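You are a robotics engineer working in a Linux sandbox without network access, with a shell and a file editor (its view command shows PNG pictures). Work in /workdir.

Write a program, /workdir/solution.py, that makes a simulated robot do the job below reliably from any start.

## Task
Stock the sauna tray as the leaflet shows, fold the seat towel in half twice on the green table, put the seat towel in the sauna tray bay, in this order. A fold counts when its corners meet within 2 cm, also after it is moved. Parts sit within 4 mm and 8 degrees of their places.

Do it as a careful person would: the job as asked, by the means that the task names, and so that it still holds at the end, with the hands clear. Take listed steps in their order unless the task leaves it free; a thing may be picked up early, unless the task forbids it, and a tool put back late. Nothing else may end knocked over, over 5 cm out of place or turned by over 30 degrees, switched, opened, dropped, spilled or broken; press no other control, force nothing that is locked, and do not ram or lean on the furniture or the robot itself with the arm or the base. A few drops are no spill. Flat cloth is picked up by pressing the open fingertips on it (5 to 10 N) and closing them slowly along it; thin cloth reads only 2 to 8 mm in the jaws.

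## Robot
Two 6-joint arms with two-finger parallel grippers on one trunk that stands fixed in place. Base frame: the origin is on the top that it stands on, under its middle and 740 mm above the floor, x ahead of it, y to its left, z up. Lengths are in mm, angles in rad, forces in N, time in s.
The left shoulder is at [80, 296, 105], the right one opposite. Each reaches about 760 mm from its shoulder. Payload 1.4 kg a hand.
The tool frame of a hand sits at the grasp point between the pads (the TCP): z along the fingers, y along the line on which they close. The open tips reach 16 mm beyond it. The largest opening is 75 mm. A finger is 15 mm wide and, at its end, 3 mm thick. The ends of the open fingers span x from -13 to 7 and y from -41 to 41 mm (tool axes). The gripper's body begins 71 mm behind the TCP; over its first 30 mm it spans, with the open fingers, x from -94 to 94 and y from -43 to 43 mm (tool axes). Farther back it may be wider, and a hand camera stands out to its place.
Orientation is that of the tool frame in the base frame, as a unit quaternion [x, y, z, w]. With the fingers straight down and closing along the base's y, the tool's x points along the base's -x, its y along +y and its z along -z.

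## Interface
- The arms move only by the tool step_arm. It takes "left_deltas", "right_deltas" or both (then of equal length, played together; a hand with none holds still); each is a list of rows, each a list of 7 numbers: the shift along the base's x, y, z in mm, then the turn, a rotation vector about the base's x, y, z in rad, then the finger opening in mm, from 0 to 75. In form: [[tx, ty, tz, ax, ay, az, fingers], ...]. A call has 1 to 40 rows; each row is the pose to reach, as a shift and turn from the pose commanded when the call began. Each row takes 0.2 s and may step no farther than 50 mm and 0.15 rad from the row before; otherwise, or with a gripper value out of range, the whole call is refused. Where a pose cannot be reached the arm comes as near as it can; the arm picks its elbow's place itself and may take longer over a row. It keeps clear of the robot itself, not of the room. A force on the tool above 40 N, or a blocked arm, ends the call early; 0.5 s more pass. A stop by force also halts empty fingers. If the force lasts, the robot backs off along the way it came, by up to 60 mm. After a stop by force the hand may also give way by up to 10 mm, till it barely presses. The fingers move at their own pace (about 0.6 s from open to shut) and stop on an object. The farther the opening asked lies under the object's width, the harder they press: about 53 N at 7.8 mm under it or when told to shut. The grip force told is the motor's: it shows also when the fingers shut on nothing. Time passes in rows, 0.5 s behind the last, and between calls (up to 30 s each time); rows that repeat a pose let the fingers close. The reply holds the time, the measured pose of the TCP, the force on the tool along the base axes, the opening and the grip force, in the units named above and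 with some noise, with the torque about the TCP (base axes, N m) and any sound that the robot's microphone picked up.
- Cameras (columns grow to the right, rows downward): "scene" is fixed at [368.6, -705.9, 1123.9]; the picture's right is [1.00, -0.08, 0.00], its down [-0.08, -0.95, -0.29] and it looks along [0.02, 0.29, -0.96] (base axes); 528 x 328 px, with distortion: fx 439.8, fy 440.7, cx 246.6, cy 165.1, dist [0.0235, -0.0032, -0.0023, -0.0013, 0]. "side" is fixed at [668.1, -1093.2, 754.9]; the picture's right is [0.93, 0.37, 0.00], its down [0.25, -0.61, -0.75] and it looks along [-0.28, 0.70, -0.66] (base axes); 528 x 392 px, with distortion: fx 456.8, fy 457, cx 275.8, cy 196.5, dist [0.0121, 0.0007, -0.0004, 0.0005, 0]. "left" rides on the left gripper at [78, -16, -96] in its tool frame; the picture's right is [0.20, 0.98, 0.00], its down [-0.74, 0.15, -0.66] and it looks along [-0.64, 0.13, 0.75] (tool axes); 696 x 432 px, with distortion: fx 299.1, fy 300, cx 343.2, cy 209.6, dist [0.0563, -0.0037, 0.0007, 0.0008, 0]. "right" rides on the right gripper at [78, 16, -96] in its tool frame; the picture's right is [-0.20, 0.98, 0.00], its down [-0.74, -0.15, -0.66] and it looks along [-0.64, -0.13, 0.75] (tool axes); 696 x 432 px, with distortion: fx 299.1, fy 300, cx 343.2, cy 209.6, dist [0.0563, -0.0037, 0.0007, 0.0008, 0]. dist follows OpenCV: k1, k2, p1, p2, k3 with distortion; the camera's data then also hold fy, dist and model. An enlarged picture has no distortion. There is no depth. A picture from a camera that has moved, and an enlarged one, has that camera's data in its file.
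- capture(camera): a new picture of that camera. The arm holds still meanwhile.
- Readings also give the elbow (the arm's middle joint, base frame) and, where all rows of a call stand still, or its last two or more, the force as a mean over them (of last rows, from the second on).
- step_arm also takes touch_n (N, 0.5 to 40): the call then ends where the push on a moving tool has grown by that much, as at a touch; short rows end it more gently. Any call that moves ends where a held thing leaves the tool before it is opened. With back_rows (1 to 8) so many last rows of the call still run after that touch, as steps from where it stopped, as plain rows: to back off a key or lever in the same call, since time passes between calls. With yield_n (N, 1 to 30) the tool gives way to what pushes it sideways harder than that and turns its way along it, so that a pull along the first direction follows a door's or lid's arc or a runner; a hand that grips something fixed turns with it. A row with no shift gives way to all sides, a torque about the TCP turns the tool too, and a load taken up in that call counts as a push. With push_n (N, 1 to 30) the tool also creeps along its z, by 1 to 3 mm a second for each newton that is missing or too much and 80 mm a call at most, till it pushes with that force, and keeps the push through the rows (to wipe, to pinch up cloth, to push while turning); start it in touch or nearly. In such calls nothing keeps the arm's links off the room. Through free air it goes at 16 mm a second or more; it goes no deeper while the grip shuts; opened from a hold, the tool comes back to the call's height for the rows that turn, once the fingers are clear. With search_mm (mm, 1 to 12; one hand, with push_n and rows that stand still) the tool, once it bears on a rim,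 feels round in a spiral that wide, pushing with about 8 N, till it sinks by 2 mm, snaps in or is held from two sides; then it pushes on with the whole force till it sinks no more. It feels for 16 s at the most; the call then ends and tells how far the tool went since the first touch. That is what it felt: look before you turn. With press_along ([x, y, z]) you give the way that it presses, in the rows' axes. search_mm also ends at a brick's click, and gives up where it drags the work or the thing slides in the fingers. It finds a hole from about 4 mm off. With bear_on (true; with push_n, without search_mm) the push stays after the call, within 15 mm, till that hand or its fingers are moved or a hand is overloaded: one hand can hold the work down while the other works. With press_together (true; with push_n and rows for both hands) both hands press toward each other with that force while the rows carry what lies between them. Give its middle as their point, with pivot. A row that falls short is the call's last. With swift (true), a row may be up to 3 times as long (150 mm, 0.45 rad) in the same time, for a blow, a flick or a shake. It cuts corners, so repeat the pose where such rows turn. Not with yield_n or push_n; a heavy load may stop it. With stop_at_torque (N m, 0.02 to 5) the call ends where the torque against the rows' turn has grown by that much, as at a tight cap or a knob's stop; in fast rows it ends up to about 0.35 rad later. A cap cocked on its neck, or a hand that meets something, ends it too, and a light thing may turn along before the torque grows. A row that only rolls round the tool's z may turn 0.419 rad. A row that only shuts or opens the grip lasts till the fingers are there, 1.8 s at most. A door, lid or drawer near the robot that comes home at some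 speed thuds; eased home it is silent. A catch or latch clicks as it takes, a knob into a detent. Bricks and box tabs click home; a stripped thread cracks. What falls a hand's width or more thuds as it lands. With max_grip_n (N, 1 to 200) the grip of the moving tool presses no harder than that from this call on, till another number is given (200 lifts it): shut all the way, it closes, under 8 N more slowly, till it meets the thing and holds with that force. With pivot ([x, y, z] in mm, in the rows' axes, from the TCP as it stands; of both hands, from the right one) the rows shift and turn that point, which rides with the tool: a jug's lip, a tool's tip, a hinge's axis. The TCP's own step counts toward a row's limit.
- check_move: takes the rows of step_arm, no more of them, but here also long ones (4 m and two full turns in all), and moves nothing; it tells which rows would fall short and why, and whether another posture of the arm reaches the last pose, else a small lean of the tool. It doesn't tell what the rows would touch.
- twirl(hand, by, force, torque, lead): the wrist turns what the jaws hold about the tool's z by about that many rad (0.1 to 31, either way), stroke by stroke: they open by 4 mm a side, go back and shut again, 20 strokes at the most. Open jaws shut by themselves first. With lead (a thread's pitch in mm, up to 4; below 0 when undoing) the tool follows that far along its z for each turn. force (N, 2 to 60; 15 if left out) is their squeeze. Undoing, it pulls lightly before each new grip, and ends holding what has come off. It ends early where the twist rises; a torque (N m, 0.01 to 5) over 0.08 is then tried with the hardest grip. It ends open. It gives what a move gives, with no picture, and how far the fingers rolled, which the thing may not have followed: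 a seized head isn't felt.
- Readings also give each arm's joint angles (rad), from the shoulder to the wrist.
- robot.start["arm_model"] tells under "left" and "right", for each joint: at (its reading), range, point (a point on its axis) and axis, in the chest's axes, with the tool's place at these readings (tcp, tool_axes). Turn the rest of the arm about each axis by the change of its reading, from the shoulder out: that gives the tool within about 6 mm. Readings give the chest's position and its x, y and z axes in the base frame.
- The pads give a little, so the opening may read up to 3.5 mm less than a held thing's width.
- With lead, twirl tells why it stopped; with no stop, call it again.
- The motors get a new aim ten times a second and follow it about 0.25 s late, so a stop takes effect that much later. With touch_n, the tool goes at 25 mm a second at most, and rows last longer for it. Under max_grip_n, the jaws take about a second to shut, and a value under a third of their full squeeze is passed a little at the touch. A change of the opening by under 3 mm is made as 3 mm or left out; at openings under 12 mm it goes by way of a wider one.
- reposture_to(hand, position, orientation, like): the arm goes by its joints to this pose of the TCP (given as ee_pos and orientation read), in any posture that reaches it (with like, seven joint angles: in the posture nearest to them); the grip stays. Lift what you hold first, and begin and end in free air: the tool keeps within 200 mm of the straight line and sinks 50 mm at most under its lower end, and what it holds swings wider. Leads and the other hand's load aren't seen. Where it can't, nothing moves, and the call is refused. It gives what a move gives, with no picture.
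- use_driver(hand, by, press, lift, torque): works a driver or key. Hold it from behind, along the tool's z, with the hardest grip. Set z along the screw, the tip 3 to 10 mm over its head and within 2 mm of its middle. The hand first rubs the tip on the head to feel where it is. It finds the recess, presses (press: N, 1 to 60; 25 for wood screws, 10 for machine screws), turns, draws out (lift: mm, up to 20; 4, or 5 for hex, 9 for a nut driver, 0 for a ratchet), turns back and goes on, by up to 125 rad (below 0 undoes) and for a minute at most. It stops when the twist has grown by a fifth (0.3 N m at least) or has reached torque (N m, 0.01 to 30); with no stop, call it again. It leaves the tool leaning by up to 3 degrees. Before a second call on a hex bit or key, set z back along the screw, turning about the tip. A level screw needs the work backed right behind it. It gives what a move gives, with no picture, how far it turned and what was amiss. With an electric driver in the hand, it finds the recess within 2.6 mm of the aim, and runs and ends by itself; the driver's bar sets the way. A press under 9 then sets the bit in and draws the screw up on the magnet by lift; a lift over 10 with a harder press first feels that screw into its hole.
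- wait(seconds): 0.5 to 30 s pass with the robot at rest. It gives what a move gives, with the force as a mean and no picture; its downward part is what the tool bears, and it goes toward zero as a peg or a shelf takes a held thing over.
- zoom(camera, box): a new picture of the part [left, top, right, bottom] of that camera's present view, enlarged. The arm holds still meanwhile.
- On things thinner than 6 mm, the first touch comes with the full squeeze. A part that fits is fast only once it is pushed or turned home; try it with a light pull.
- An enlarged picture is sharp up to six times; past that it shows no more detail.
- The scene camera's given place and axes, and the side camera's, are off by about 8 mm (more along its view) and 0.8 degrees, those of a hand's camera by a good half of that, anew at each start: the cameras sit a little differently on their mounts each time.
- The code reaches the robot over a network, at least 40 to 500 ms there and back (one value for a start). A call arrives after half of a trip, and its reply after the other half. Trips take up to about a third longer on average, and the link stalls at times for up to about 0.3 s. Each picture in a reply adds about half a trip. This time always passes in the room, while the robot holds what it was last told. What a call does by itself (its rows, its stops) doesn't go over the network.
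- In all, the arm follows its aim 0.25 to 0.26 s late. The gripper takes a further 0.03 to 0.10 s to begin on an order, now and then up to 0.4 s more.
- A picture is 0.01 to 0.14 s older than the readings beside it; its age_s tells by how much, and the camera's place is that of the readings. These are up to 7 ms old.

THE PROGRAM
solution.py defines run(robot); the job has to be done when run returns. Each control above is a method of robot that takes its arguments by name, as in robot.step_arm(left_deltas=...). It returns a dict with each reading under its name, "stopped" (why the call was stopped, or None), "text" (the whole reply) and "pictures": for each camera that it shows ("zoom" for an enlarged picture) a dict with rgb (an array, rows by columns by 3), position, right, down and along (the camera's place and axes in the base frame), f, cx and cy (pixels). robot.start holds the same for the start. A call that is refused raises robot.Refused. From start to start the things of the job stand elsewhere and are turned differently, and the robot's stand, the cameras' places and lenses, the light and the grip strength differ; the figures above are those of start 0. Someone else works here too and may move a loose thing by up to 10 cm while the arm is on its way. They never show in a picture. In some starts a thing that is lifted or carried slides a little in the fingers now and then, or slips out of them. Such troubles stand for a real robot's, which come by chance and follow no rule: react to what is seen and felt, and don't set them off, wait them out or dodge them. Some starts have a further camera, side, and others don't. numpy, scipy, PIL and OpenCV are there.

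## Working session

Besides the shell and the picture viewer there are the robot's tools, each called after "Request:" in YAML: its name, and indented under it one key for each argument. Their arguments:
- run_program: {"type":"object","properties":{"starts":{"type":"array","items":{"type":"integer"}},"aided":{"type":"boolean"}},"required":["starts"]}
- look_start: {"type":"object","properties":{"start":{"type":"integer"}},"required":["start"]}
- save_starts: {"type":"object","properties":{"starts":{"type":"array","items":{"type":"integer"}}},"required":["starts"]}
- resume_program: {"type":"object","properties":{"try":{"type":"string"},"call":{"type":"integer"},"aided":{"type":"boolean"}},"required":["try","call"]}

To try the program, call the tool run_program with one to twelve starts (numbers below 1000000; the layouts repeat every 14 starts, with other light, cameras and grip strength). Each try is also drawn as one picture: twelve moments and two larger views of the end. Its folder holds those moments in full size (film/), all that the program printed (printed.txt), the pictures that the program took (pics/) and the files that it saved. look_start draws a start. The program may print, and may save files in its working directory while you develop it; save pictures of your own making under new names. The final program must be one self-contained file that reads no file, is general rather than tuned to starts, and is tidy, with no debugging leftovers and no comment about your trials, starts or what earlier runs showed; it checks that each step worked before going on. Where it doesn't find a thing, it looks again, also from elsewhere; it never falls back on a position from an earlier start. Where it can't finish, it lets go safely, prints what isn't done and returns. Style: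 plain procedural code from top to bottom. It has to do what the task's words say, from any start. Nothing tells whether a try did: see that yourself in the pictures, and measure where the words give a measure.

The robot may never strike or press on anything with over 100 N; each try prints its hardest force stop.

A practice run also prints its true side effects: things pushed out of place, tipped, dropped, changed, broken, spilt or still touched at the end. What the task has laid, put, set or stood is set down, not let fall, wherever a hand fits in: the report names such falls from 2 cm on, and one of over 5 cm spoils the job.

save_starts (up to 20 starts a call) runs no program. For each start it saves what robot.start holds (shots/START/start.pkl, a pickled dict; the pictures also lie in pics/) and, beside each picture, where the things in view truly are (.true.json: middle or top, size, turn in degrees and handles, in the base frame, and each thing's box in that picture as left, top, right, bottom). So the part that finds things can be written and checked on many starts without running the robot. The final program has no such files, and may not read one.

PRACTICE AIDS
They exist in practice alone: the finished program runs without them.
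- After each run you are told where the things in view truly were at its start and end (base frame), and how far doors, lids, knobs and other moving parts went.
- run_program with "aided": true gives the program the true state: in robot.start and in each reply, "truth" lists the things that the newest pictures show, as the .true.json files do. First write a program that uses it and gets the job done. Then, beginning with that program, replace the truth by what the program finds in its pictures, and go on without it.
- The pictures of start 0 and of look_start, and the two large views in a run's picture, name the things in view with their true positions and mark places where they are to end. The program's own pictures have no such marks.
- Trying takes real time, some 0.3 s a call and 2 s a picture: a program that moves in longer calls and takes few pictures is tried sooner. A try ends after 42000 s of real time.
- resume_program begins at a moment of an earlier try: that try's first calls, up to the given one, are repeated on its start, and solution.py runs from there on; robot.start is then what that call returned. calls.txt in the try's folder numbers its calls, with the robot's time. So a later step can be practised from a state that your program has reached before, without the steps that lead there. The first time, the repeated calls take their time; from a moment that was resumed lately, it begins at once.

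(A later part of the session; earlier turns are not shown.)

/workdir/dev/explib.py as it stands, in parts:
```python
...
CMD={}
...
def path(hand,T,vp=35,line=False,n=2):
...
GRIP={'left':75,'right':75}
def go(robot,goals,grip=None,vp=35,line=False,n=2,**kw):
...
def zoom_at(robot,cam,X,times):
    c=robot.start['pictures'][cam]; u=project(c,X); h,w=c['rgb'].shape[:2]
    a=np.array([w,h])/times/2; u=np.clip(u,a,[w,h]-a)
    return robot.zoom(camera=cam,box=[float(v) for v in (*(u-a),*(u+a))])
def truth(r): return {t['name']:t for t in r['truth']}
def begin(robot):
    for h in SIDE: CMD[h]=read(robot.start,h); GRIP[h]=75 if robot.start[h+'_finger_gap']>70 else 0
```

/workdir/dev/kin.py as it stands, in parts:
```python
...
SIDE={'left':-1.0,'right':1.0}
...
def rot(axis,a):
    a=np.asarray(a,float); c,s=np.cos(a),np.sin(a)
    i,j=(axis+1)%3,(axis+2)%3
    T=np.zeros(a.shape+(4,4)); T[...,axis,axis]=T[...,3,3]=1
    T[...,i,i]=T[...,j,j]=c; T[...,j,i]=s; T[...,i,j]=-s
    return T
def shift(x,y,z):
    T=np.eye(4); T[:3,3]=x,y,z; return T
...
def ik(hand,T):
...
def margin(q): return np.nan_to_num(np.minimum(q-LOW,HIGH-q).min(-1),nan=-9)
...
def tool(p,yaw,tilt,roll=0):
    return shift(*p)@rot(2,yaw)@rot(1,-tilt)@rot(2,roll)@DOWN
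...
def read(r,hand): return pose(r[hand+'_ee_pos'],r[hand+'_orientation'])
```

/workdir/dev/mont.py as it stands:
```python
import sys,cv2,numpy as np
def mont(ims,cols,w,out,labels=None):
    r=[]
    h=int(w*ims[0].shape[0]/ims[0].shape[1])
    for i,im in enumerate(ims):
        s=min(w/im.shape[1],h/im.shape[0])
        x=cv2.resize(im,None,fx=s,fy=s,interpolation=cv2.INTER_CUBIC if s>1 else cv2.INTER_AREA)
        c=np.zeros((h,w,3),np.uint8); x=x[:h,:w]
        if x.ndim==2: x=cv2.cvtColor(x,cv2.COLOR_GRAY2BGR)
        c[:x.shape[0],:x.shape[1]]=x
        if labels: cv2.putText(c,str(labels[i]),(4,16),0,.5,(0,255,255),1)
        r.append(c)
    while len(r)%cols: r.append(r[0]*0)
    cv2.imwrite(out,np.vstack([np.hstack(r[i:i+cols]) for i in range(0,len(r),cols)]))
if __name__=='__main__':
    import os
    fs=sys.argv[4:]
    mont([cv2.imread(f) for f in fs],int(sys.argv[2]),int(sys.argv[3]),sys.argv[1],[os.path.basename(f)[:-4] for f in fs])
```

```bash
cd /workdir; grep -v -e '^left_' -e '^right_' -e '^chest' runs/004_start3/printed.txt | head -12; cd runs/004_start3/pics; ls *.png | tr '\n' ' '; cd /workdir; P=runs/004_start3/pics; python3 dev/mont.py tmp/a.png 3 620 $P/004_zoom.png $P/015_zoom.png $(ls $P/*left.png | tail -5) $(ls $P/*zoom.png | tail -2)
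```

```text
right rows 14 wall 3.5 3.4 None [59.6, -639.9, 230.0] err [-0.4  0.1 -0. ] [1.0, 1.1, -1.7] 74.9 0.0
left rows 11 wall 2.4 10.3 None [353.1, -54.1, 118.8] err [-2.9 -0.1 -1.2] [-1.5, 1.9, -1.6] 74.9 0.1
left rows 2 wall 1.6 11.6 None [355.3, -54.2, 50.8] err [-0.7 -0.2  0.8] [-0.5, 0.1, 0.7] 45.0 0.1
left rows 11 wall 7.9 13.8 stopped in row 7 (left hand): the force on the tool changed by as much as was asked; the commanded pose now lies on the row's line, as far along as the tool got [355.7, -54.5, 32.3] err [-0.3 -0.5 32.3] [-1.1, 0.8, 1.8] 44.7 0.1
t: 13.8
left joints allow a turn about the tool's z of: [2.094, -1.92]
stopped in row 7 (left hand): the force on the tool changed by as much as was asked; the commanded pose now lies on the row's line, as far along as the tool got
left rows 10 wall 13.7 17.4 None [358.4, -59.1, 27.4] err [ 2.7 -4.6 -4.9] [-1.8, 1.5, 7.2] 0.0 43.7
t: 17.4
left joints allow a turn about the tool's z of: [2.094, -1.92]
left rows 5 wall 6.0 19.2 None [358.9, -57.2, 81.0] err [ 0.5  1.9 -6.4] [-0.9, 1.5, -1.2] 0.0 43.5
left rows 17 wall 3.9 23.5 None [332.6, 104.2, 324.6] err [ 2.6  4.2 -5.4] [-0.6, 0.0, 0.2] 0.0 43.9
000_left.png 000_right.png 000_scene.png 000_side.png 002_zoom.png 003_zoom.png 004_zoom.png 005_zoom.png 006_zoom.png 007_zoom.png 008_zoom.png 009_zoom.png 010_zoom.png 012_zoom.png 013_zoom.png 014_zoom.png 015_zoom.png 016_zoom.png 017_zoom.png 018_zoom.png 019_zoom.png 020_zoom.png 021_zoom.png 022_zoom.png 023_zoom.png 024_zoom.png 027_left.png 029_left.png 031_left.png 034_left.png 036_left.png 039_zoom.png 040_zoom.png 042_zoom.png 043_zoom.png 
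```

View /workdir/tmp/a.png

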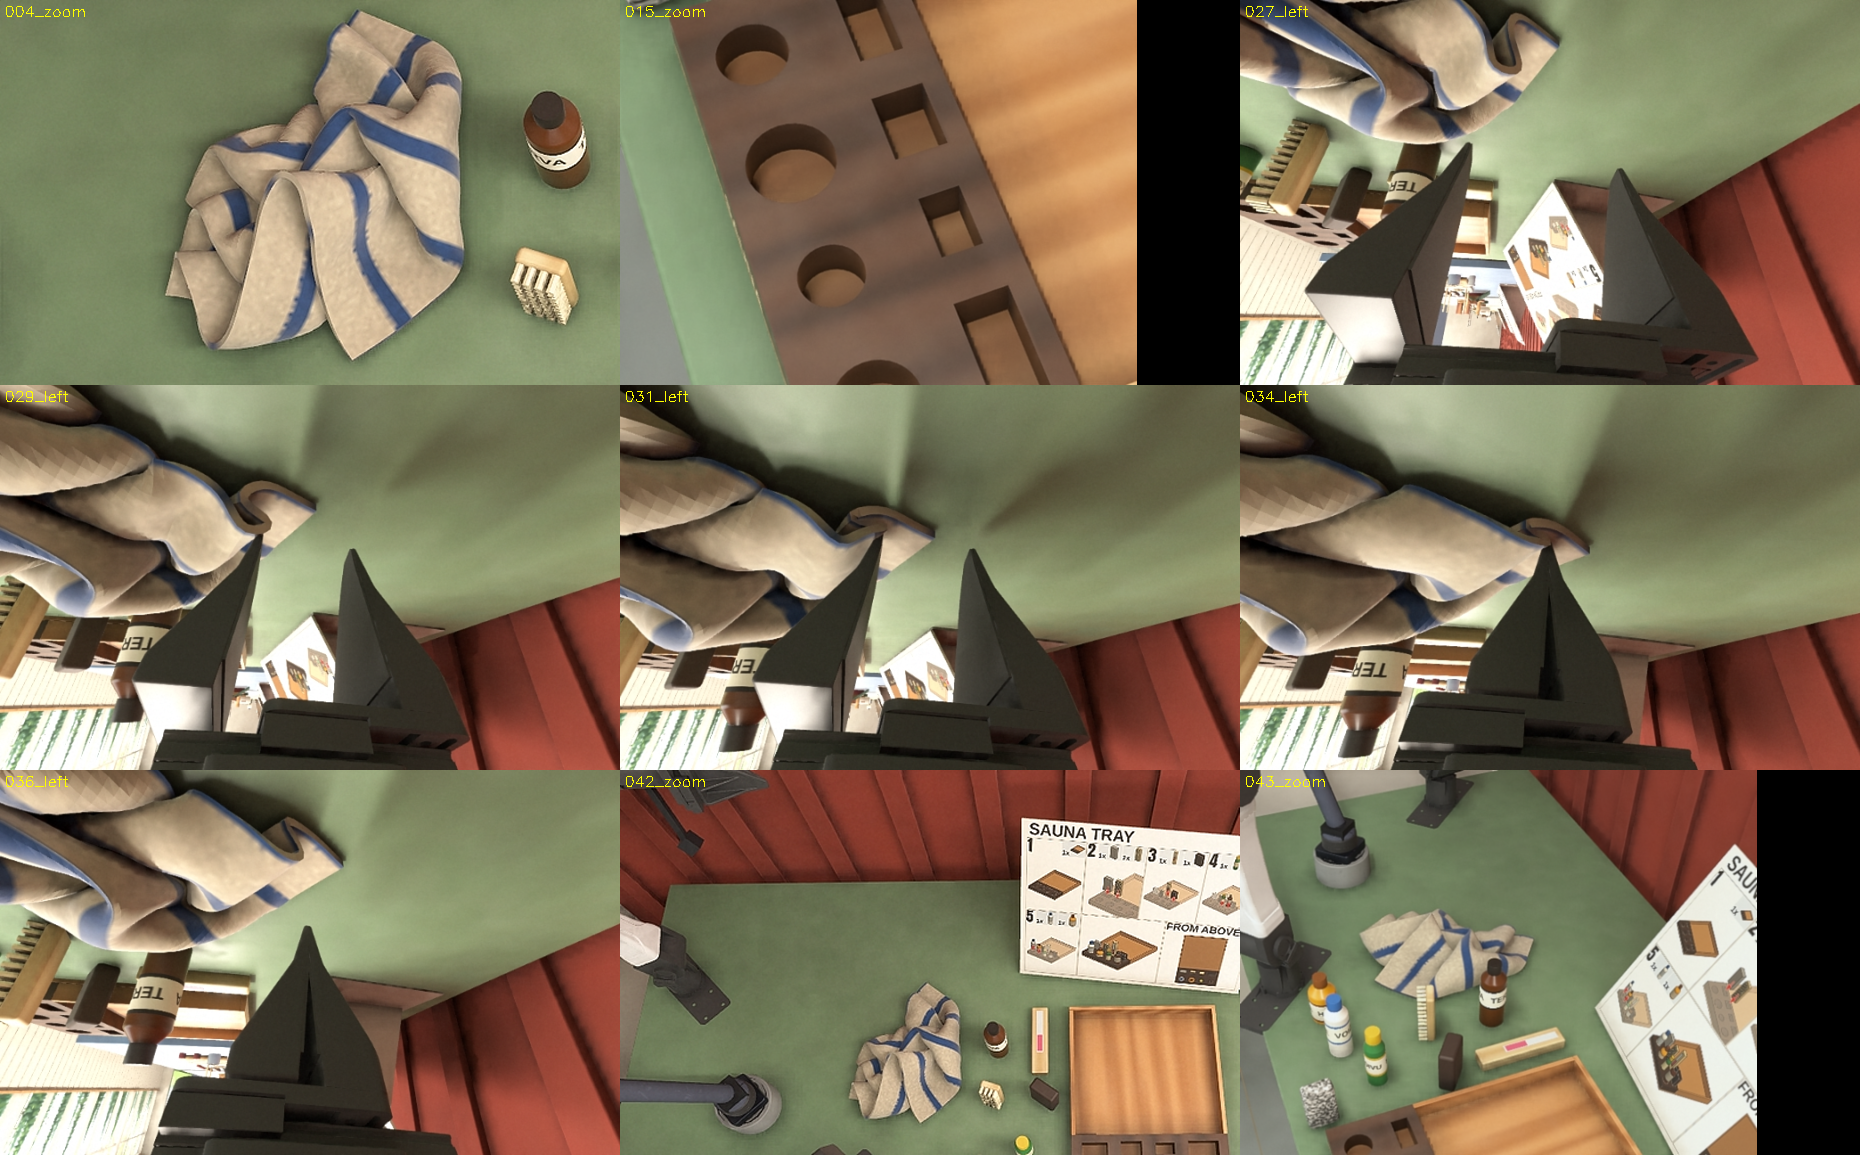

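```bash
cd /workdir; cat > dev/exp3.py <<'EOF'
def show(robot):
    for cam in ('scene','side'): t=truth(zoom_at(robot,cam,(280,0,100),1.5)).get('seat towel')
    print('   TOWEL',t['own_corners'],t['lies_open'],t['top_z']); return t
def run(robot):
    begin(robot); tr=truth(robot.start)
    go(robot,{'right':tool((60,-640,230),-1.5,.5)})
    c=np.array(tr['seat towel']['own_corners'][3]); c=c+[-12,-28,0]
    h='left'
    go(robot,{h:tool((c[0],c[1],110),-.8,.4,.6)})
    r=go(robot,{h:tool((c[0],c[1],35),-.8,.4,.6)},line=True)
    r=go(robot,{h:CMD[h]},n=4,push_n=7)
    robot.capture(camera=h)
    r=go(robot,{h:CMD[h]},grip=0,n=10,push_n=7)
    robot.capture(camera=h)
    r=go(robot,{h:shift(0,0,60)@CMD[h]},line=True,vp=15)
    robot.capture(camera=h)
    r=go(robot,{h:tool((330,100,330),-.65,1.1)},vp=20)
    show(robot)
    r=go(robot,{h:tool((300,100,560),-.65,1.5)},vp=20)
    show(robot)
    robot.capture(camera=h)
EOF
cat dev/kin.py dev/explib.py dev/exp3.py > solution.py
```

```text
(no output)
```

Request:
run_program:
  starts: [3]
  aided: true

```text
start 3: the program crashed; ended at 25 s after 12 calls; force stops 0; side effects: st cloth is still touched; picture: runs/005_start3/film.png
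truly, at the start (base frame, mm): tar shampoo bottle middle [389.0, -237.0, 57.0], turned 175.0 degrees; lotion bottle middle [214.0, -383.0, 52.0], turned 178.0 degrees; birch scent bottle middle [288.0, -411.0, 49.0], turned -101.0 degrees; sauna honey bottle middle [158.0, -332.0, 40.0], turned 169.0 degrees; tar soap bar middle [381.0, -367.0, 35.0], turned 99.0 degrees; sauna sand timer middle [453.0, -283.0, 9.0], turned -45.0 degrees; nail brush middle [314.0, -304.0, 43.0], turned -63.0 degrees; pumice stone middle [256.0, -505.0, 38.0], turned 50.0 degrees; seat towel middle [253.0, -141.0, 22.0], its own corners [[225.0, -122.0, 3.0], [132.0, -112.0, 5.0], [191.0, -238.0, 6.0], [366.0, -44.0, 3.0]], 27% lying open; green table top [375.0, -191.0, 0.0], turned -45.0 degrees; sauna tray bay top [541.0, -463.0, 5.0], turned -45.0 degrees; sauna tray middle [502.0, -502.0, 15.0], turned -45.0 degrees
truly, at the end (base frame, mm): tar shampoo bottle middle [389.0, -237.0, 57.0], turned 175.0 degrees; lotion bottle middle [214.0, -383.0, 52.0], turned 178.0 degrees; birch scent bottle middle [288.0, -411.0, 49.0], turned -101.0 degrees; sauna honey bottle middle [158.0, -332.0, 40.0], turned 169.0 degrees; tar soap bar middle [381.0, -367.0, 35.0], turned 99.0 degrees; sauna sand timer middle [453.0, -283.0, 9.0], turned -45.0 degrees; nail brush middle [314.0, -304.0, 43.0], turned -63.0 degrees; pumice stone middle [256.0, -505.0, 38.0], turned 50.0 degrees; seat towel middle [332.0, 44.0, 106.0], its own corners [[293.0, 57.0, 3.0], [282.0, -140.0, 3.0], [414.0, 90.0, 17.0], [366.0, 94.0, 314.0]], 28% lying open; green table top [375.0, -191.0, 0.0], turned -45.0 degrees; sauna tray bay top [541.0, -463.0, 5.0], turned -45.0 degrees
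right rows 14 wall 2.8 3.4 None [59.6, -639.9, 230.0] err [-0.4  0.1 -0. ] [1.0, 1.1, -1.7] 74.9 0.0
left rows 11 wall 2.3 6.2 None [351.3, -71.6, 109.3] err [-2.7  0.4 -0.7] [-1.6, 1.9, -1.6] 74.9 0.1
left rows 3 wall 3.7 7.5 None [353.2, -74.7, 33.8] err [-0.8 -2.7 -1.2] [0.1, -0.5, 1.1] 74.9 0.1
left rows 4 wall 6.2 8.9 None [352.7, -74.4, 30.4] err [-1.3 -2.4 -4.6] [-2.1, 1.6, 7.6] 74.9 0.1
left rows 10 wall 36.6 17.9 None [356.0, -81.4, 27.8] err [ 3.3 -7.  -2.6] [-1.7, 2.2, 9.3] 8.8 15.5
left rows 5 wall 7.1 19.8 None [354.1, -77.8, 80.4] err [-1.9  3.6 -7.4] [-0.6, -0.1, -0.5] 8.3 13.0
left rows 18 wall 20.3 24.2 None [328.9, 102.8, 318.5] err [ -1.1   2.8 -11.5] [-0.1, -0.6, 0.7] 8.3 11.2
   TOWEL [[293.0, 57.0, 3.0], [282.0, -140.0, 3.0], [428.0, 81.0, 20.0], [366.0, 94.0, 314.0]] 0.28 328.0
Traceback (most recent call last):
  File "solution.py", line 107, in run
    r=go(robot,{h:tool((300,100,560),-.65,1.5)},vp=20)
  File "solution.py", line 66, in go
    n=max(len(path(h,T,vp,line,n)) for h,T in goals.items())
  File "solution.py", line 66, in <genexpr>
    n=max(len(path(h,T,vp,line,n)) for h,T in goals.items())
              ~~~~^^^^^^^^^^^^^^^
  File "solution.py", line 52, in path
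    assert margin(q1)>0,(hand,q1)
           ^^^^^^^^^^^^
AssertionError: ('left', array([0.74329536,        nan,        nan,        nan, 1.6638573 ,
       0.00661857]))
```

```bash
cd /workdir; R=$(ls -d runs/* | tail -1); P=$R/pics; python3 dev/mont.py tmp/a.png 3 620 $(ls $P/*.png | tail -8)
```

```text
(no output)
```

View /workdir/tmp/a.png

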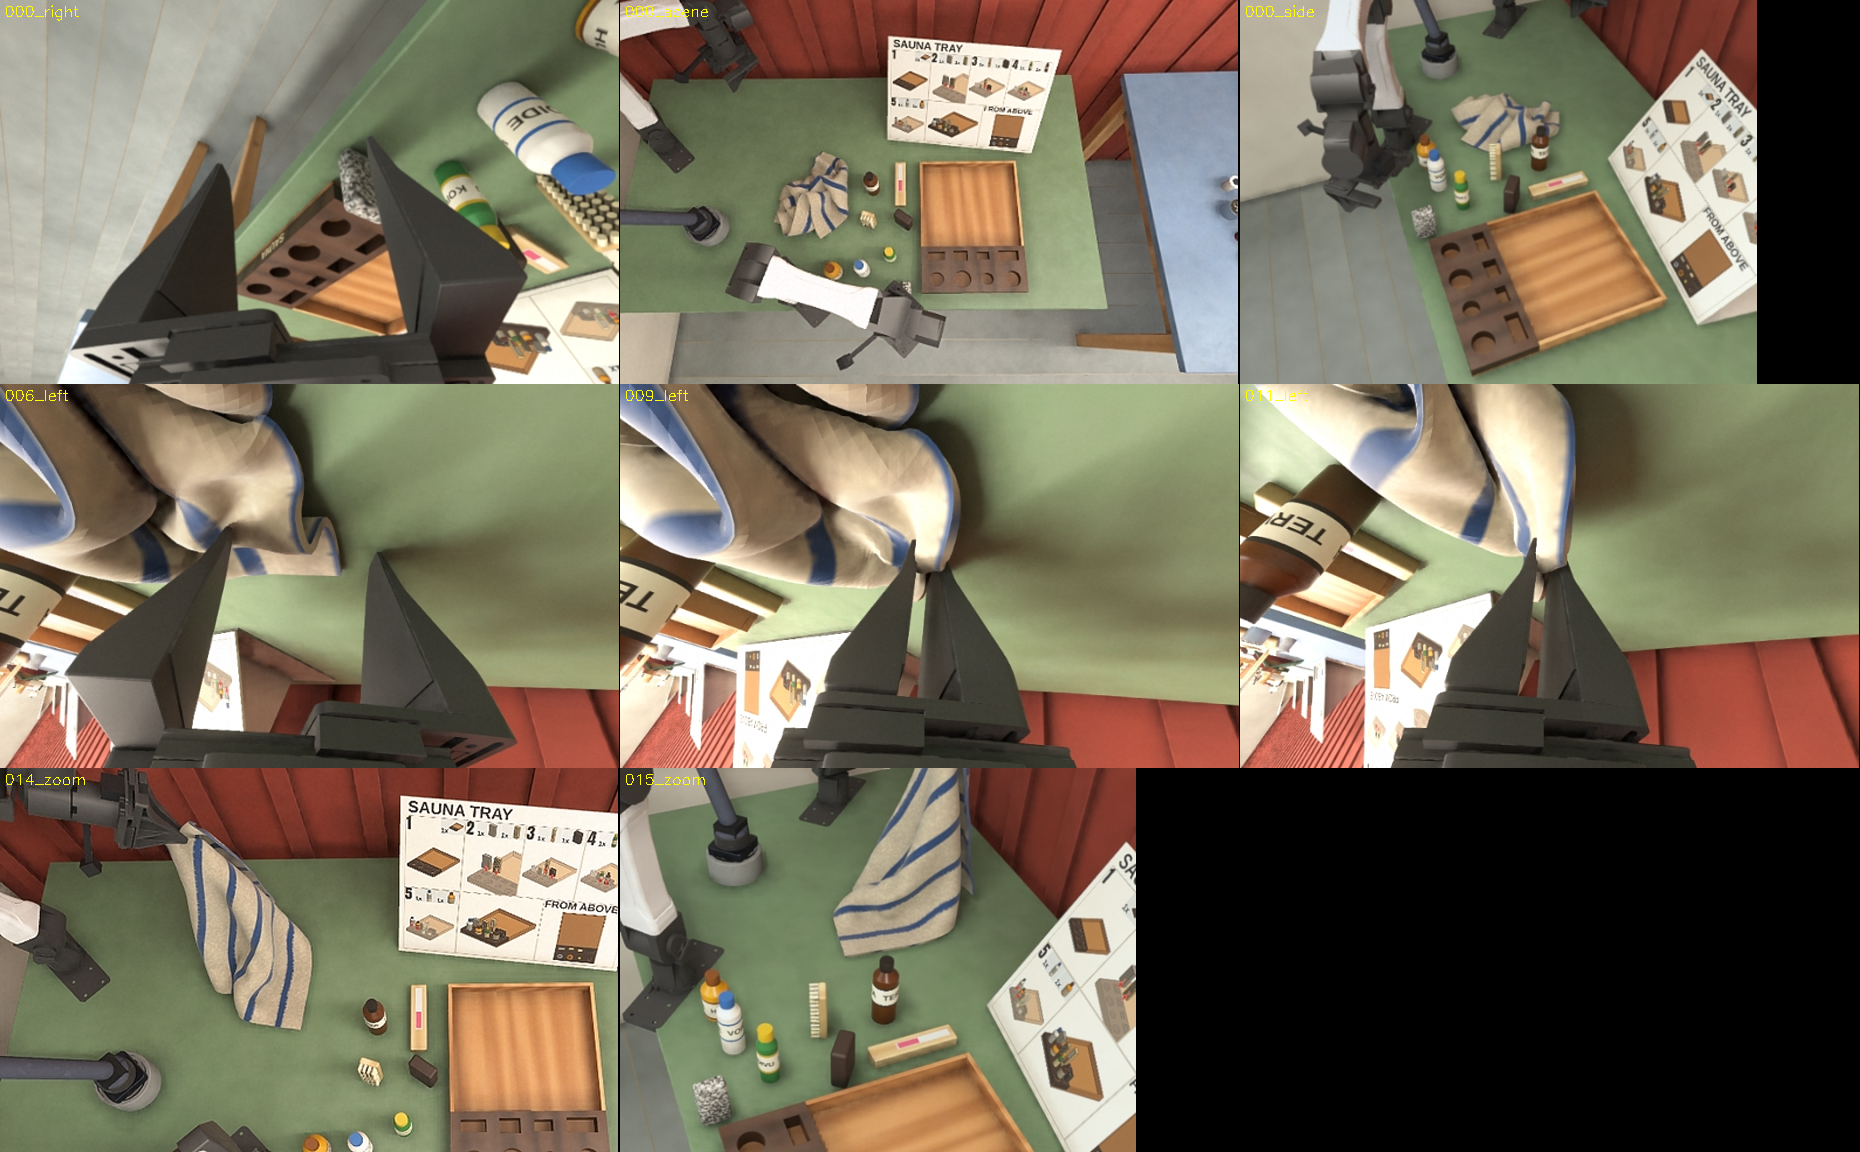

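```bash
cd /workdir; cat >> dev/explib.py <<'EOF'
def show(robot,cams=('scene',),at=(300,-40,0),times=1.5):
    for cam in cams: t=truth(zoom_at(robot,cam,at,times)).get('seat towel')
    if t: print('   TOWEL',np.array(t['own_corners']).astype(int).tolist(),t['lies_open'],t['top_z'])
    return t and np.array(t['own_corners'])
def aim(hand,p,roll=0,tilts=np.arange(0,1.6,.05),m=.1):
    yaw=np.arctan2(p[1]+300*SIDE[hand],p[0]-60)
    for t in tilts:
        T=tool(p,yaw,t,roll)
        if margin(ik(hand,T))>m: return T
    raise ValueError((hand,p))
def pinch(robot,h,T,gap=50,z=32):
    T=T.copy(); T[2,3]=90
    go(robot,{h:T},grip=gap)
    T[2,3]=z; go(robot,{h:T.copy()},line=True)
    go(robot,{h:CMD[h]},n=4,push_n=7)
    robot.capture(camera=h)
    go(robot,{h:CMD[h]},grip=0,n=8,push_n=7)
    robot.capture(camera=h)
EOF
cat > dev/exp3.py <<'EOF'
def run(robot):
    begin(robot); GRIP['left']=0
    L,R='left','right'
    go(robot,{L:aim(L,(250,200,330))},vp=20)
    c=show(robot)
    go(robot,{R:aim(R,(280,-300,250))})
    p=c[1]+(c[3]-c[1])/np.linalg.norm((c[3]-c[1])[:2])*25
    pinch(robot,R,aim(R,(p[0],p[1],90),0))
    go(robot,{R:aim(R,(260,-150,330))},vp=20)
    go(robot,{L:aim(L,(260,230,330))},vp=20)
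    show(robot,('scene','side'))
    go(robot,{L:aim(L,(260,270,330))},vp=20)
    show(robot,('scene','side'))
    go(robot,{L:aim(L,(220,270,200)),R:aim(R,(220,-150,200))},vp=20)
    go(robot,{L:aim(L,(380,220,60)),R:aim(R,(420,-150,140))},vp=20)
    show(robot,('scene','side'))
EOF
cat dev/kin.py dev/explib.py dev/exp3.py > solution.py
```

```text
(no output)
```

Request:
resume_program:
  try: "005_start3"
  call: 12
  aided: true

```text
start 3: the program crashed; ended at 27 s after 1 calls; force stops 0; side effects: st cloth is still touched; picture: runs/006_start3/film.png
truly, at the start (base frame, mm): tar shampoo bottle middle [389.0, -237.0, 57.0], turned 175.0 degrees; lotion bottle middle [214.0, -383.0, 52.0], turned 178.0 degrees; birch scent bottle middle [288.0, -411.0, 49.0], turned -101.0 degrees; sauna honey bottle middle [158.0, -332.0, 40.0], turned 169.0 degrees; tar soap bar middle [381.0, -367.0, 35.0], turned 99.0 degrees; sauna sand timer middle [453.0, -283.0, 9.0], turned -45.0 degrees; nail brush middle [314.0, -304.0, 43.0], turned -63.0 degrees; pumice stone middle [256.0, -505.0, 38.0], turned 50.0 degrees; seat towel middle [253.0, -141.0, 22.0], its own corners [[225.0, -122.0, 3.0], [132.0, -112.0, 5.0], [191.0, -238.0, 6.0], [366.0, -44.0, 3.0]], 27% lying open; green table top [375.0, -191.0, 0.0], turned -45.0 degrees; sauna tray bay top [541.0, -463.0, 5.0], turned -45.0 degrees; sauna tray middle [502.0, -502.0, 15.0], turned -45.0 degrees
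truly, at the end (base frame, mm): tar shampoo bottle middle [389.0, -237.0, 57.0], turned 175.0 degrees; lotion bottle middle [214.0, -383.0, 52.0], turned 178.0 degrees; birch scent bottle middle [288.0, -411.0, 49.0], turned -101.0 degrees; sauna honey bottle middle [158.0, -332.0, 40.0], turned 169.0 degrees; tar soap bar middle [381.0, -367.0, 35.0], turned 99.0 degrees; sauna sand timer middle [453.0, -283.0, 9.0], turned -45.0 degrees; nail brush middle [314.0, -304.0, 43.0], turned -63.0 degrees; pumice stone middle [256.0, -505.0, 38.0], turned 50.0 degrees; seat towel middle [263.0, 161.0, 115.0], its own corners [[264.0, 215.0, 8.0], [307.0, -25.0, 3.0], [314.0, 248.0, 30.0], [285.0, 196.0, 323.0]], 27% lying open; green table top [375.0, -191.0, 0.0], turned -45.0 degrees; sauna tray bay top [541.0, -463.0, 5.0], turned -45.0 degrees
left rows 8 wall 11.2 26.8 None [249.0, 200.0, 334.2] err [-1.   0.   4.2] [0.6, -0.4, -1.5] 8.1 10.9
Traceback (most recent call last):
  File "solution.py", line 111, in run
    c=show(robot)
  File "solution.py", line 90, in show
    for cam in cams: t=truth(zoom_at(robot,cam,at,times)).get('seat towel')
                             ~~~~~~~^^^^^^^^^^^^^^^^^^^^
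  File "solution.py", line 83, in zoom_at
    c=robot.start['pictures'][cam]; u=project(c,X); h,w=c['rgb'].shape[:2]
      ~~~~~~~~~~~~~~~~~~~~~~~^^^^^
KeyError: 'scene'
```

```bash
cd /workdir; python3 - <<'EOF'
s=open('dev/explib.py').read()
s=s.replace("    c=robot.start['pictures'][cam]; u=","    if cam not in CAMS: CAMS[cam]=robot.capture(camera=cam)['pictures'][cam]\n    c=CAMS[cam]; u=").replace("CMD={}","CMD={};CAMS={}")
open('dev/explib.py','w').write(s)
EOF
cat dev/kin.py dev/explib.py dev/exp3.py > solution.py
```

```text
(no output)
```

Request:
resume_program:
  try: "005_start3"
  call: 12
  aided: true

```text
start 3: the program ran to its end; ended at 59 s after 22 calls; force stops 0; side effects: st cloth is still touched; picture: runs/007_start3/film.png
truly, at the start (base frame, mm): tar shampoo bottle middle [389.0, -237.0, 57.0], turned 175.0 degrees; lotion bottle middle [214.0, -383.0, 52.0], turned 178.0 degrees; birch scent bottle middle [288.0, -411.0, 49.0], turned -101.0 degrees; sauna honey bottle middle [158.0, -332.0, 40.0], turned 169.0 degrees; tar soap bar middle [381.0, -367.0, 35.0], turned 99.0 degrees; sauna sand timer middle [453.0, -283.0, 9.0], turned -45.0 degrees; nail brush middle [314.0, -304.0, 43.0], turned -63.0 degrees; pumice stone middle [256.0, -505.0, 38.0], turned 50.0 degrees; seat towel middle [253.0, -141.0, 22.0], its own corners [[225.0, -122.0, 3.0], [132.0, -112.0, 5.0], [191.0, -238.0, 6.0], [366.0, -44.0, 3.0]], 27% lying open; green table top [375.0, -191.0, 0.0], turned -45.0 degrees; sauna tray bay top [541.0, -463.0, 5.0], turned -45.0 degrees; sauna tray middle [502.0, -502.0, 15.0], turned -45.0 degrees
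truly, at the end (base frame, mm): tar shampoo bottle middle [389.0, -237.0, 57.0], turned 175.0 degrees; lotion bottle middle [214.0, -383.0, 52.0], turned 178.0 degrees; birch scent bottle middle [288.0, -411.0, 49.0], turned -101.0 degrees; sauna honey bottle middle [158.0, -332.0, 40.0], turned 169.0 degrees; tar soap bar middle [381.0, -367.0, 35.0], turned 99.0 degrees; sauna sand timer middle [453.0, -283.0, 9.0], turned -45.0 degrees; nail brush middle [314.0, -304.0, 43.0], turned -63.0 degrees; pumice stone middle [256.0, -505.0, 38.0], turned 50.0 degrees; seat towel middle [367.0, 42.0, 36.0], its own corners [[242.0, 13.0, 3.0], [405.0, -160.0, 123.0], [318.0, 56.0, 3.0], [400.0, 223.0, 44.0]], 37% lying open; green table top [375.0, -191.0, 0.0], turned -45.0 degrees; sauna tray bay top [541.0, -463.0, 5.0], turned -45.0 degrees; leaflet middle [731.0, -260.0, 133.0], turned -52.0 degrees; sauna tray middle [502.0, -502.0, 15.0], turned -45.0 degrees
left rows 8 wall 10.1 26.8 None [249.0, 200.0, 334.2] err [-1.   0.   4.2] [0.6, -0.4, -1.5] 8.1 10.9
   TOWEL [[267, 212, 8], [307, -25, 3], [323, 220, 27], [285, 196, 323]] 0.27 338.0
right rows 16 wall 16.8 31.0 None [284.9, -297.2, 250.4] err [4.9 2.8 0.4] [0.2, -1.3, 0.4] 74.9 0.1
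right rows 13 wall 14.0 35.0 None [303.4, 1.5, 89.6] err [-1.1  1.6 -0.4] [-0.5, -0.3, 0.7] 48.9 0.1
right rows 2 wall 3.8 36.0 None [305.6, 1.2, 33.8] err [1.1 1.3 1.8] [0.5, 0.4, 0.9] 48.9 0.0
right rows 4 wall 4.8 37.5 None [305.0, 0.9, 22.2] err [ 0.5  1.  -9.8] [0.0, -0.1, 0.8] 48.9 0.2
right rows 8 wall 31.6 44.9 None [301.6, 2.6, 20.4] err [-3.4  1.7 -1.8] [-1.0, 2.0, 7.4] 6.5 8.6
right rows 20 wall 24.8 49.7 None [263.1, -148.7, 326.9] err [ 3.1  1.3 -3.1] [0.5, 1.3, -0.4] 4.2 56.9
left rows 2 wall 5.4 50.8 None [258.6, 228.7, 333.3] err [-1.4 -1.3  3.3] [-0.1, -1.1, 0.8] 8.1 11.2
   TOWEL [[275, 35, 82], [253, -150, 311], [309, 61, 68], [294, 226, 323]] 0.28 344.0
left rows 3 wall 7.1 52.6 None [259.9, 269.4, 331.9] err [-0.1 -0.6  1.9] [-0.1, -1.1, 0.7] 8.1 11.5
   TOWEL [[257, 51, 93], [253, -149, 312], [322, 87, 82], [295, 272, 322]] 0.26 344.0
left rows 7 wall 14.6 55.0 None [223.2, 269.5, 203.6] err [ 3.2 -0.5  3.6] [0.8, -1.0, -0.3] 8.1 11.3
right rows 7 wall 14.6 55.0 None [224.0, -151.2, 197.7] err [ 4.  -1.2 -2.3] [0.0, 0.4, 0.0] 4.2 57.0
left rows 13 wall 16.2 58.2 None [373.9, 220.4, 68.5] err [-6.1  0.4  8.5] [-1.9, -1.6, 2.0] 8.1 11.2
right rows 13 wall 16.2 58.2 None [421.1, -151.4, 136.2] err [ 1.1 -1.4 -3.8] [-1.0, -0.1, -0.7] 3.9 57.2
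   TOWEL [[242, 13, 3], [405, -160, 123], [318, 56, 3], [400, 223, 44]] 0.37 139.0
```

```bash
cd /workdir; R=$(ls -d runs/* | tail -1); P=$R/pics; python3 dev/mont.py tmp/a.png 3 600 $(ls $P/*zoom.png $P/*right.png| grep -v 000_ | tail -9)
```

```text
(no output)
```

View /workdir/tmp/a.png

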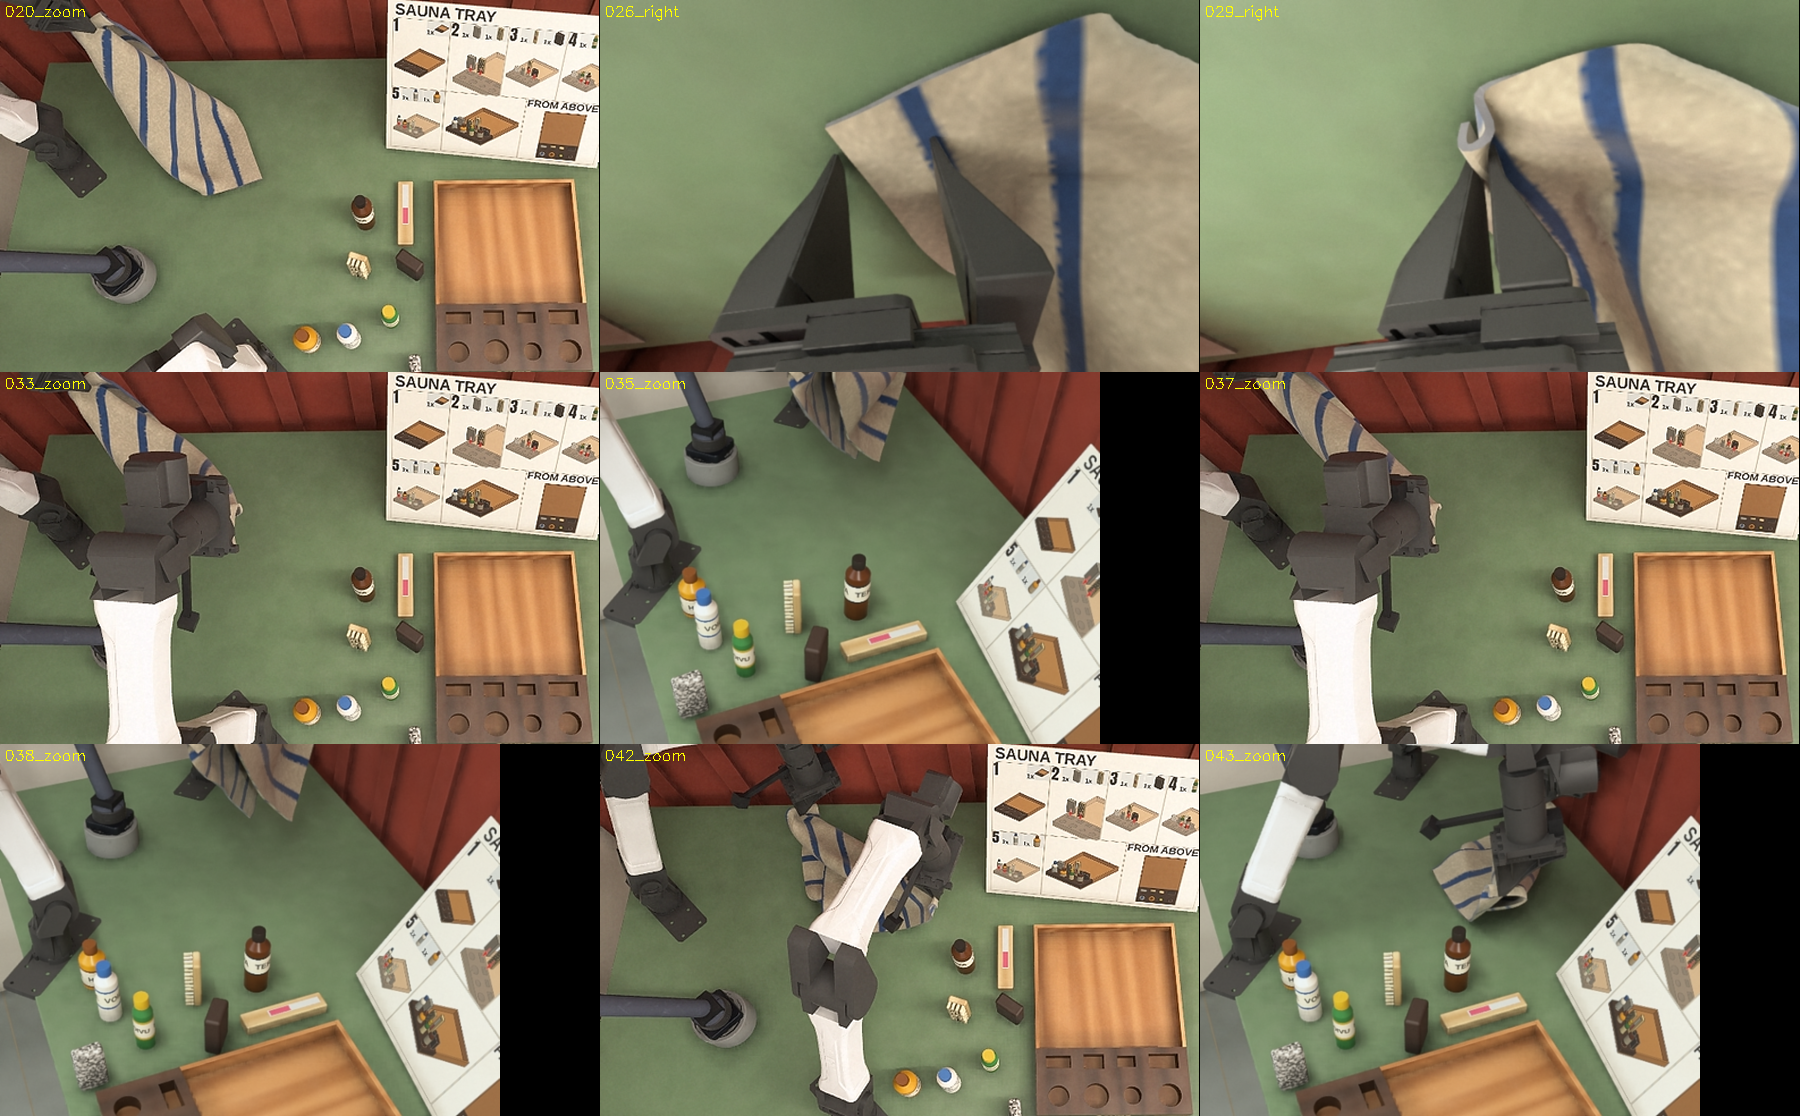

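```bash
cd /workdir
python3 - <<'EOF'
import pickle,sys,cv2
sys.path.insert(0,'dev')
from mont import mont
L=pickle.load(open('runs/004_start3/log.pkl','rb'))
ims=[];lab=[]
for k,r in L.items():
    if k[1] in('tray','insert','towel'): continue
    im=r['pictures']['zoom']['rgb'][:,:,::-1]; h,w=im.shape[:2]
    ims.append(im[h//2-160:h//2+160,w//2-160:w//2+160]);lab.append(k[1])
mont(ims,4,400,'tmp/a.png',lab)
EOF
```

```text
(no output)
```

View /workdir/tmp/a.png

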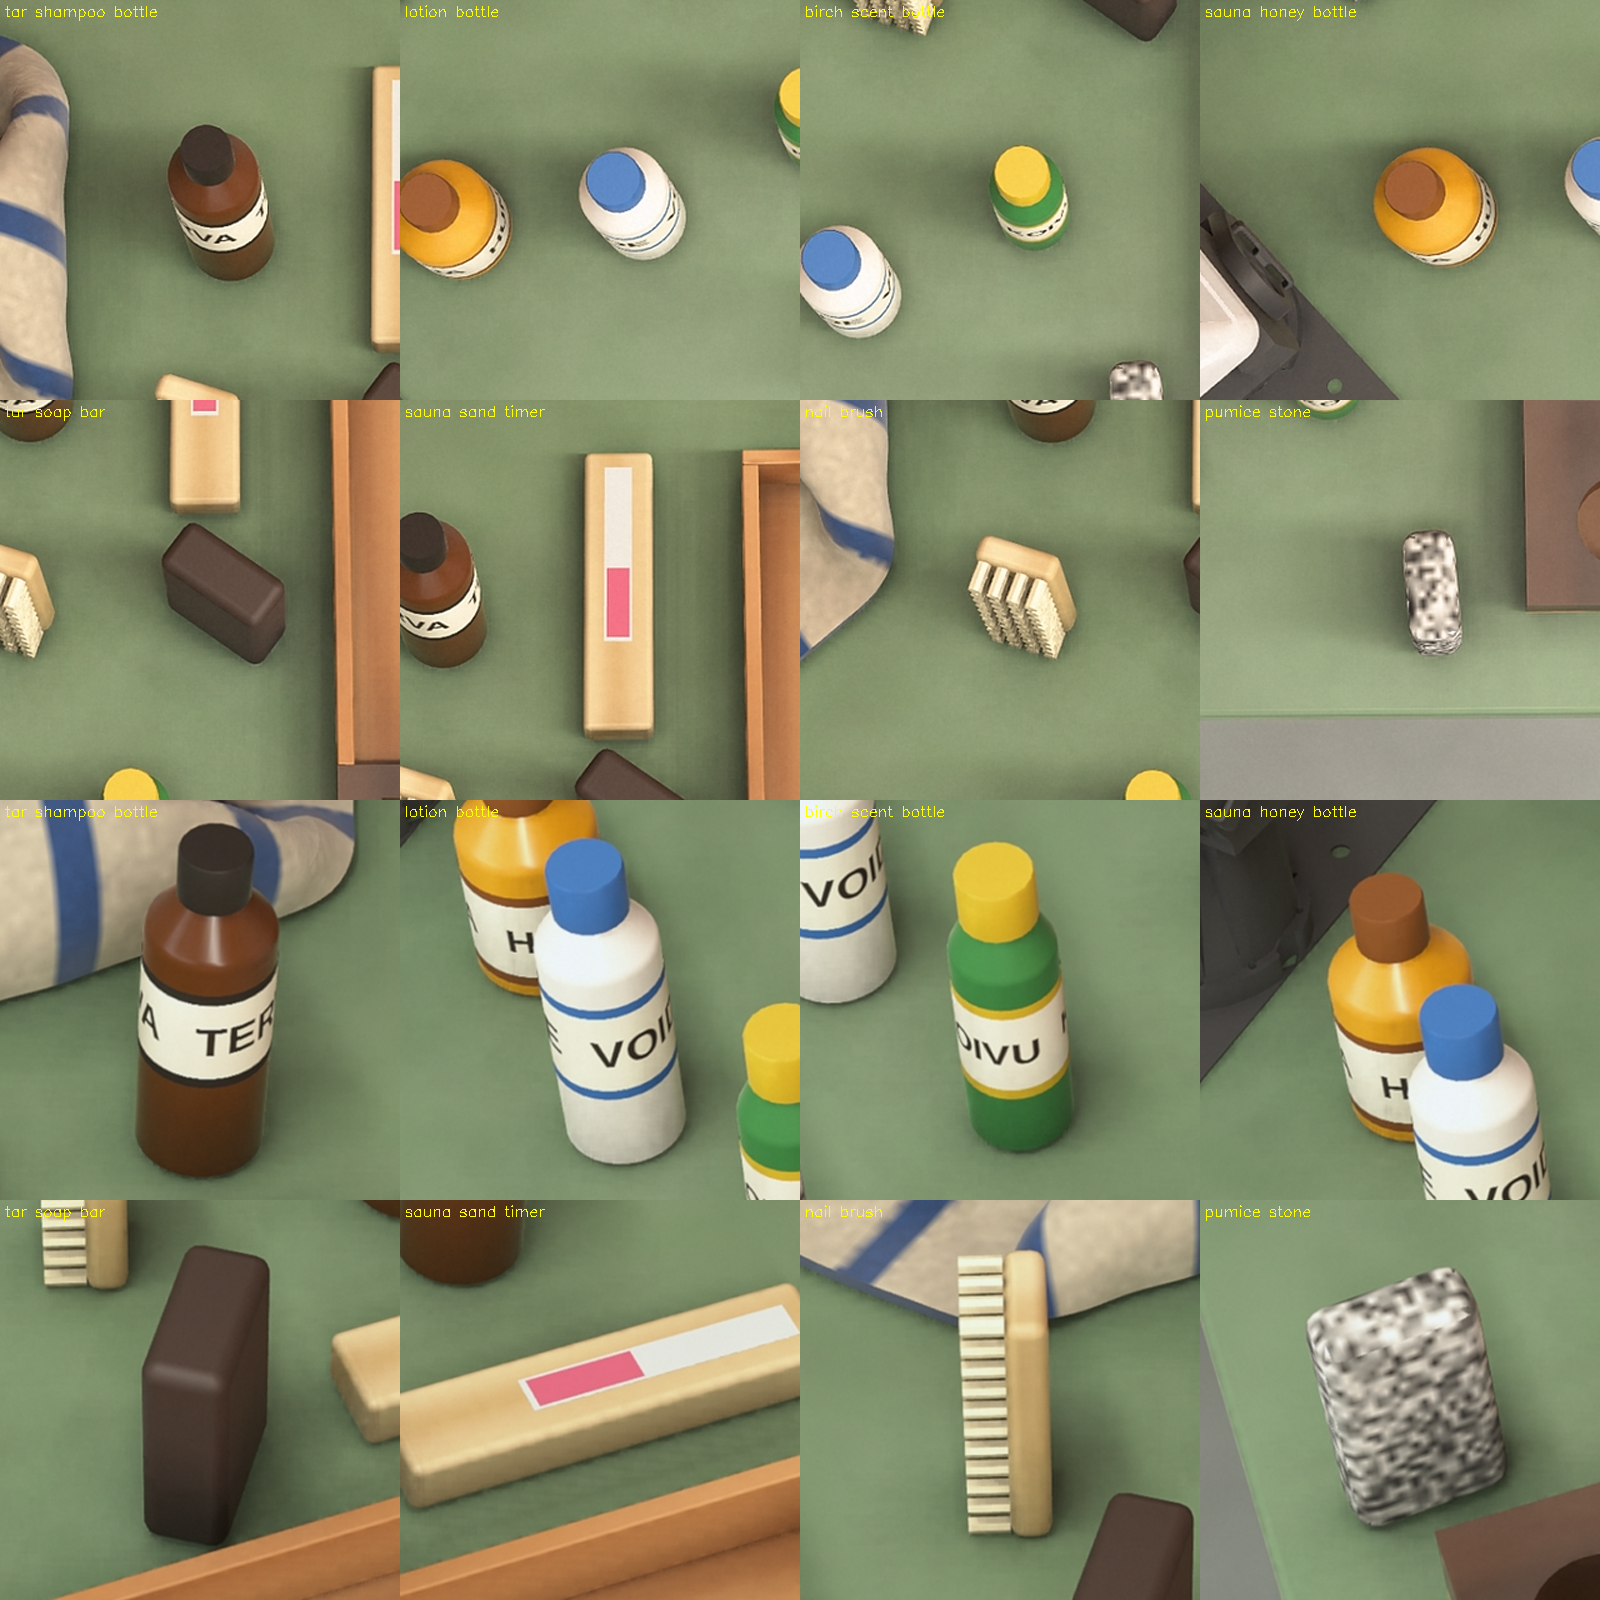

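```bash
cd /workdir; cat > dev/vis0.py <<'EOF'
import cv2,numpy as np,pickle,sys,json,glob
sys.path.insert(0,'/workdir/dev')
from kin import *
from scipy.ndimage import map_coordinates
from scipy.optimize import least_squares
np.set_printoptions(precision=2,suppress=True,linewidth=160)
def campose(p):
    T=np.eye(4); A=np.array([p['right'],p['down'],p['along']]).T
    T[:3,:3]=Rot.from_matrix(A).as_matrix(); T[:3,3]=p['position']; return T
def view(p):
    K=np.array([[p['f'],0,p['cx']],[0,p.get('fy',p['f']),p['cy']],[0,0,1]])
    im=p['rgb']
    if 'dist' in p: im=cv2.undistort(im,K,np.array(p['dist']))
    return dict(rgb=im,K=K,T=campose(p),raw=p)
def apply(T,X): return X@T[:3,:3].T+T[:3,3]
inv=np.linalg.inv
def proj(K,X): return X[...,:2]/X[...,2:]*[K[0,0],K[1,1]]+K[:2,2]
def twist(x):
    T=np.eye(4); T[:3,:3]=Rot.from_rotvec(x[3:6]).as_matrix(); T[:3,3]=x[:3]; return T
def untwist(T): return np.r_[T[:3,3],Rot.from_matrix(T[:3,:3]).as_rotvec()]
TRAY=shift(502,-502,0)@rot(2,-np.pi/4)
def rectify(v,T,x0,x1,y0,y1,s):
    X,Y=np.meshgrid(np.arange(x0,x1,1/s),np.arange(y1,y0,-1/s))
    u=proj(v['K'],apply(inv(v['T'])@T,np.stack([X,Y,0*X],-1))).astype(np.float32)
    return cv2.remap(v['rgb'],u[...,0],u[...,1],cv2.INTER_CUBIC)
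EOF
python3 - <<'EOF'
exec(open('dev/vis0.py').read())
L=pickle.load(open('runs/004_start3/log.pkl','rb'))
v=view(L['scene','insert']['pictures']['zoom'])
im=rectify(v,TRAY@shift(0,0,30),-160,160,-210,-40,5)[:,:,::-1].copy()
for x in range(-160,160,20):
    cv2.line(im,((x+160)*5,0),((x+160)*5,12),(0,255,255));cv2.putText(im,str(x),((x+160)*5+2,24),0,.5,(0,255,255))
for y in range(-200,-40,20):
    cv2.line(im,(0,(-40-y)*5),(12,(-40-y)*5),(0,255,255));cv2.putText(im,str(y),(14,(-40-y)*5),0,.5,(0,255,255))
cv2.imwrite('tmp/a.png',im)
EOF
```

```text
(no output)
```

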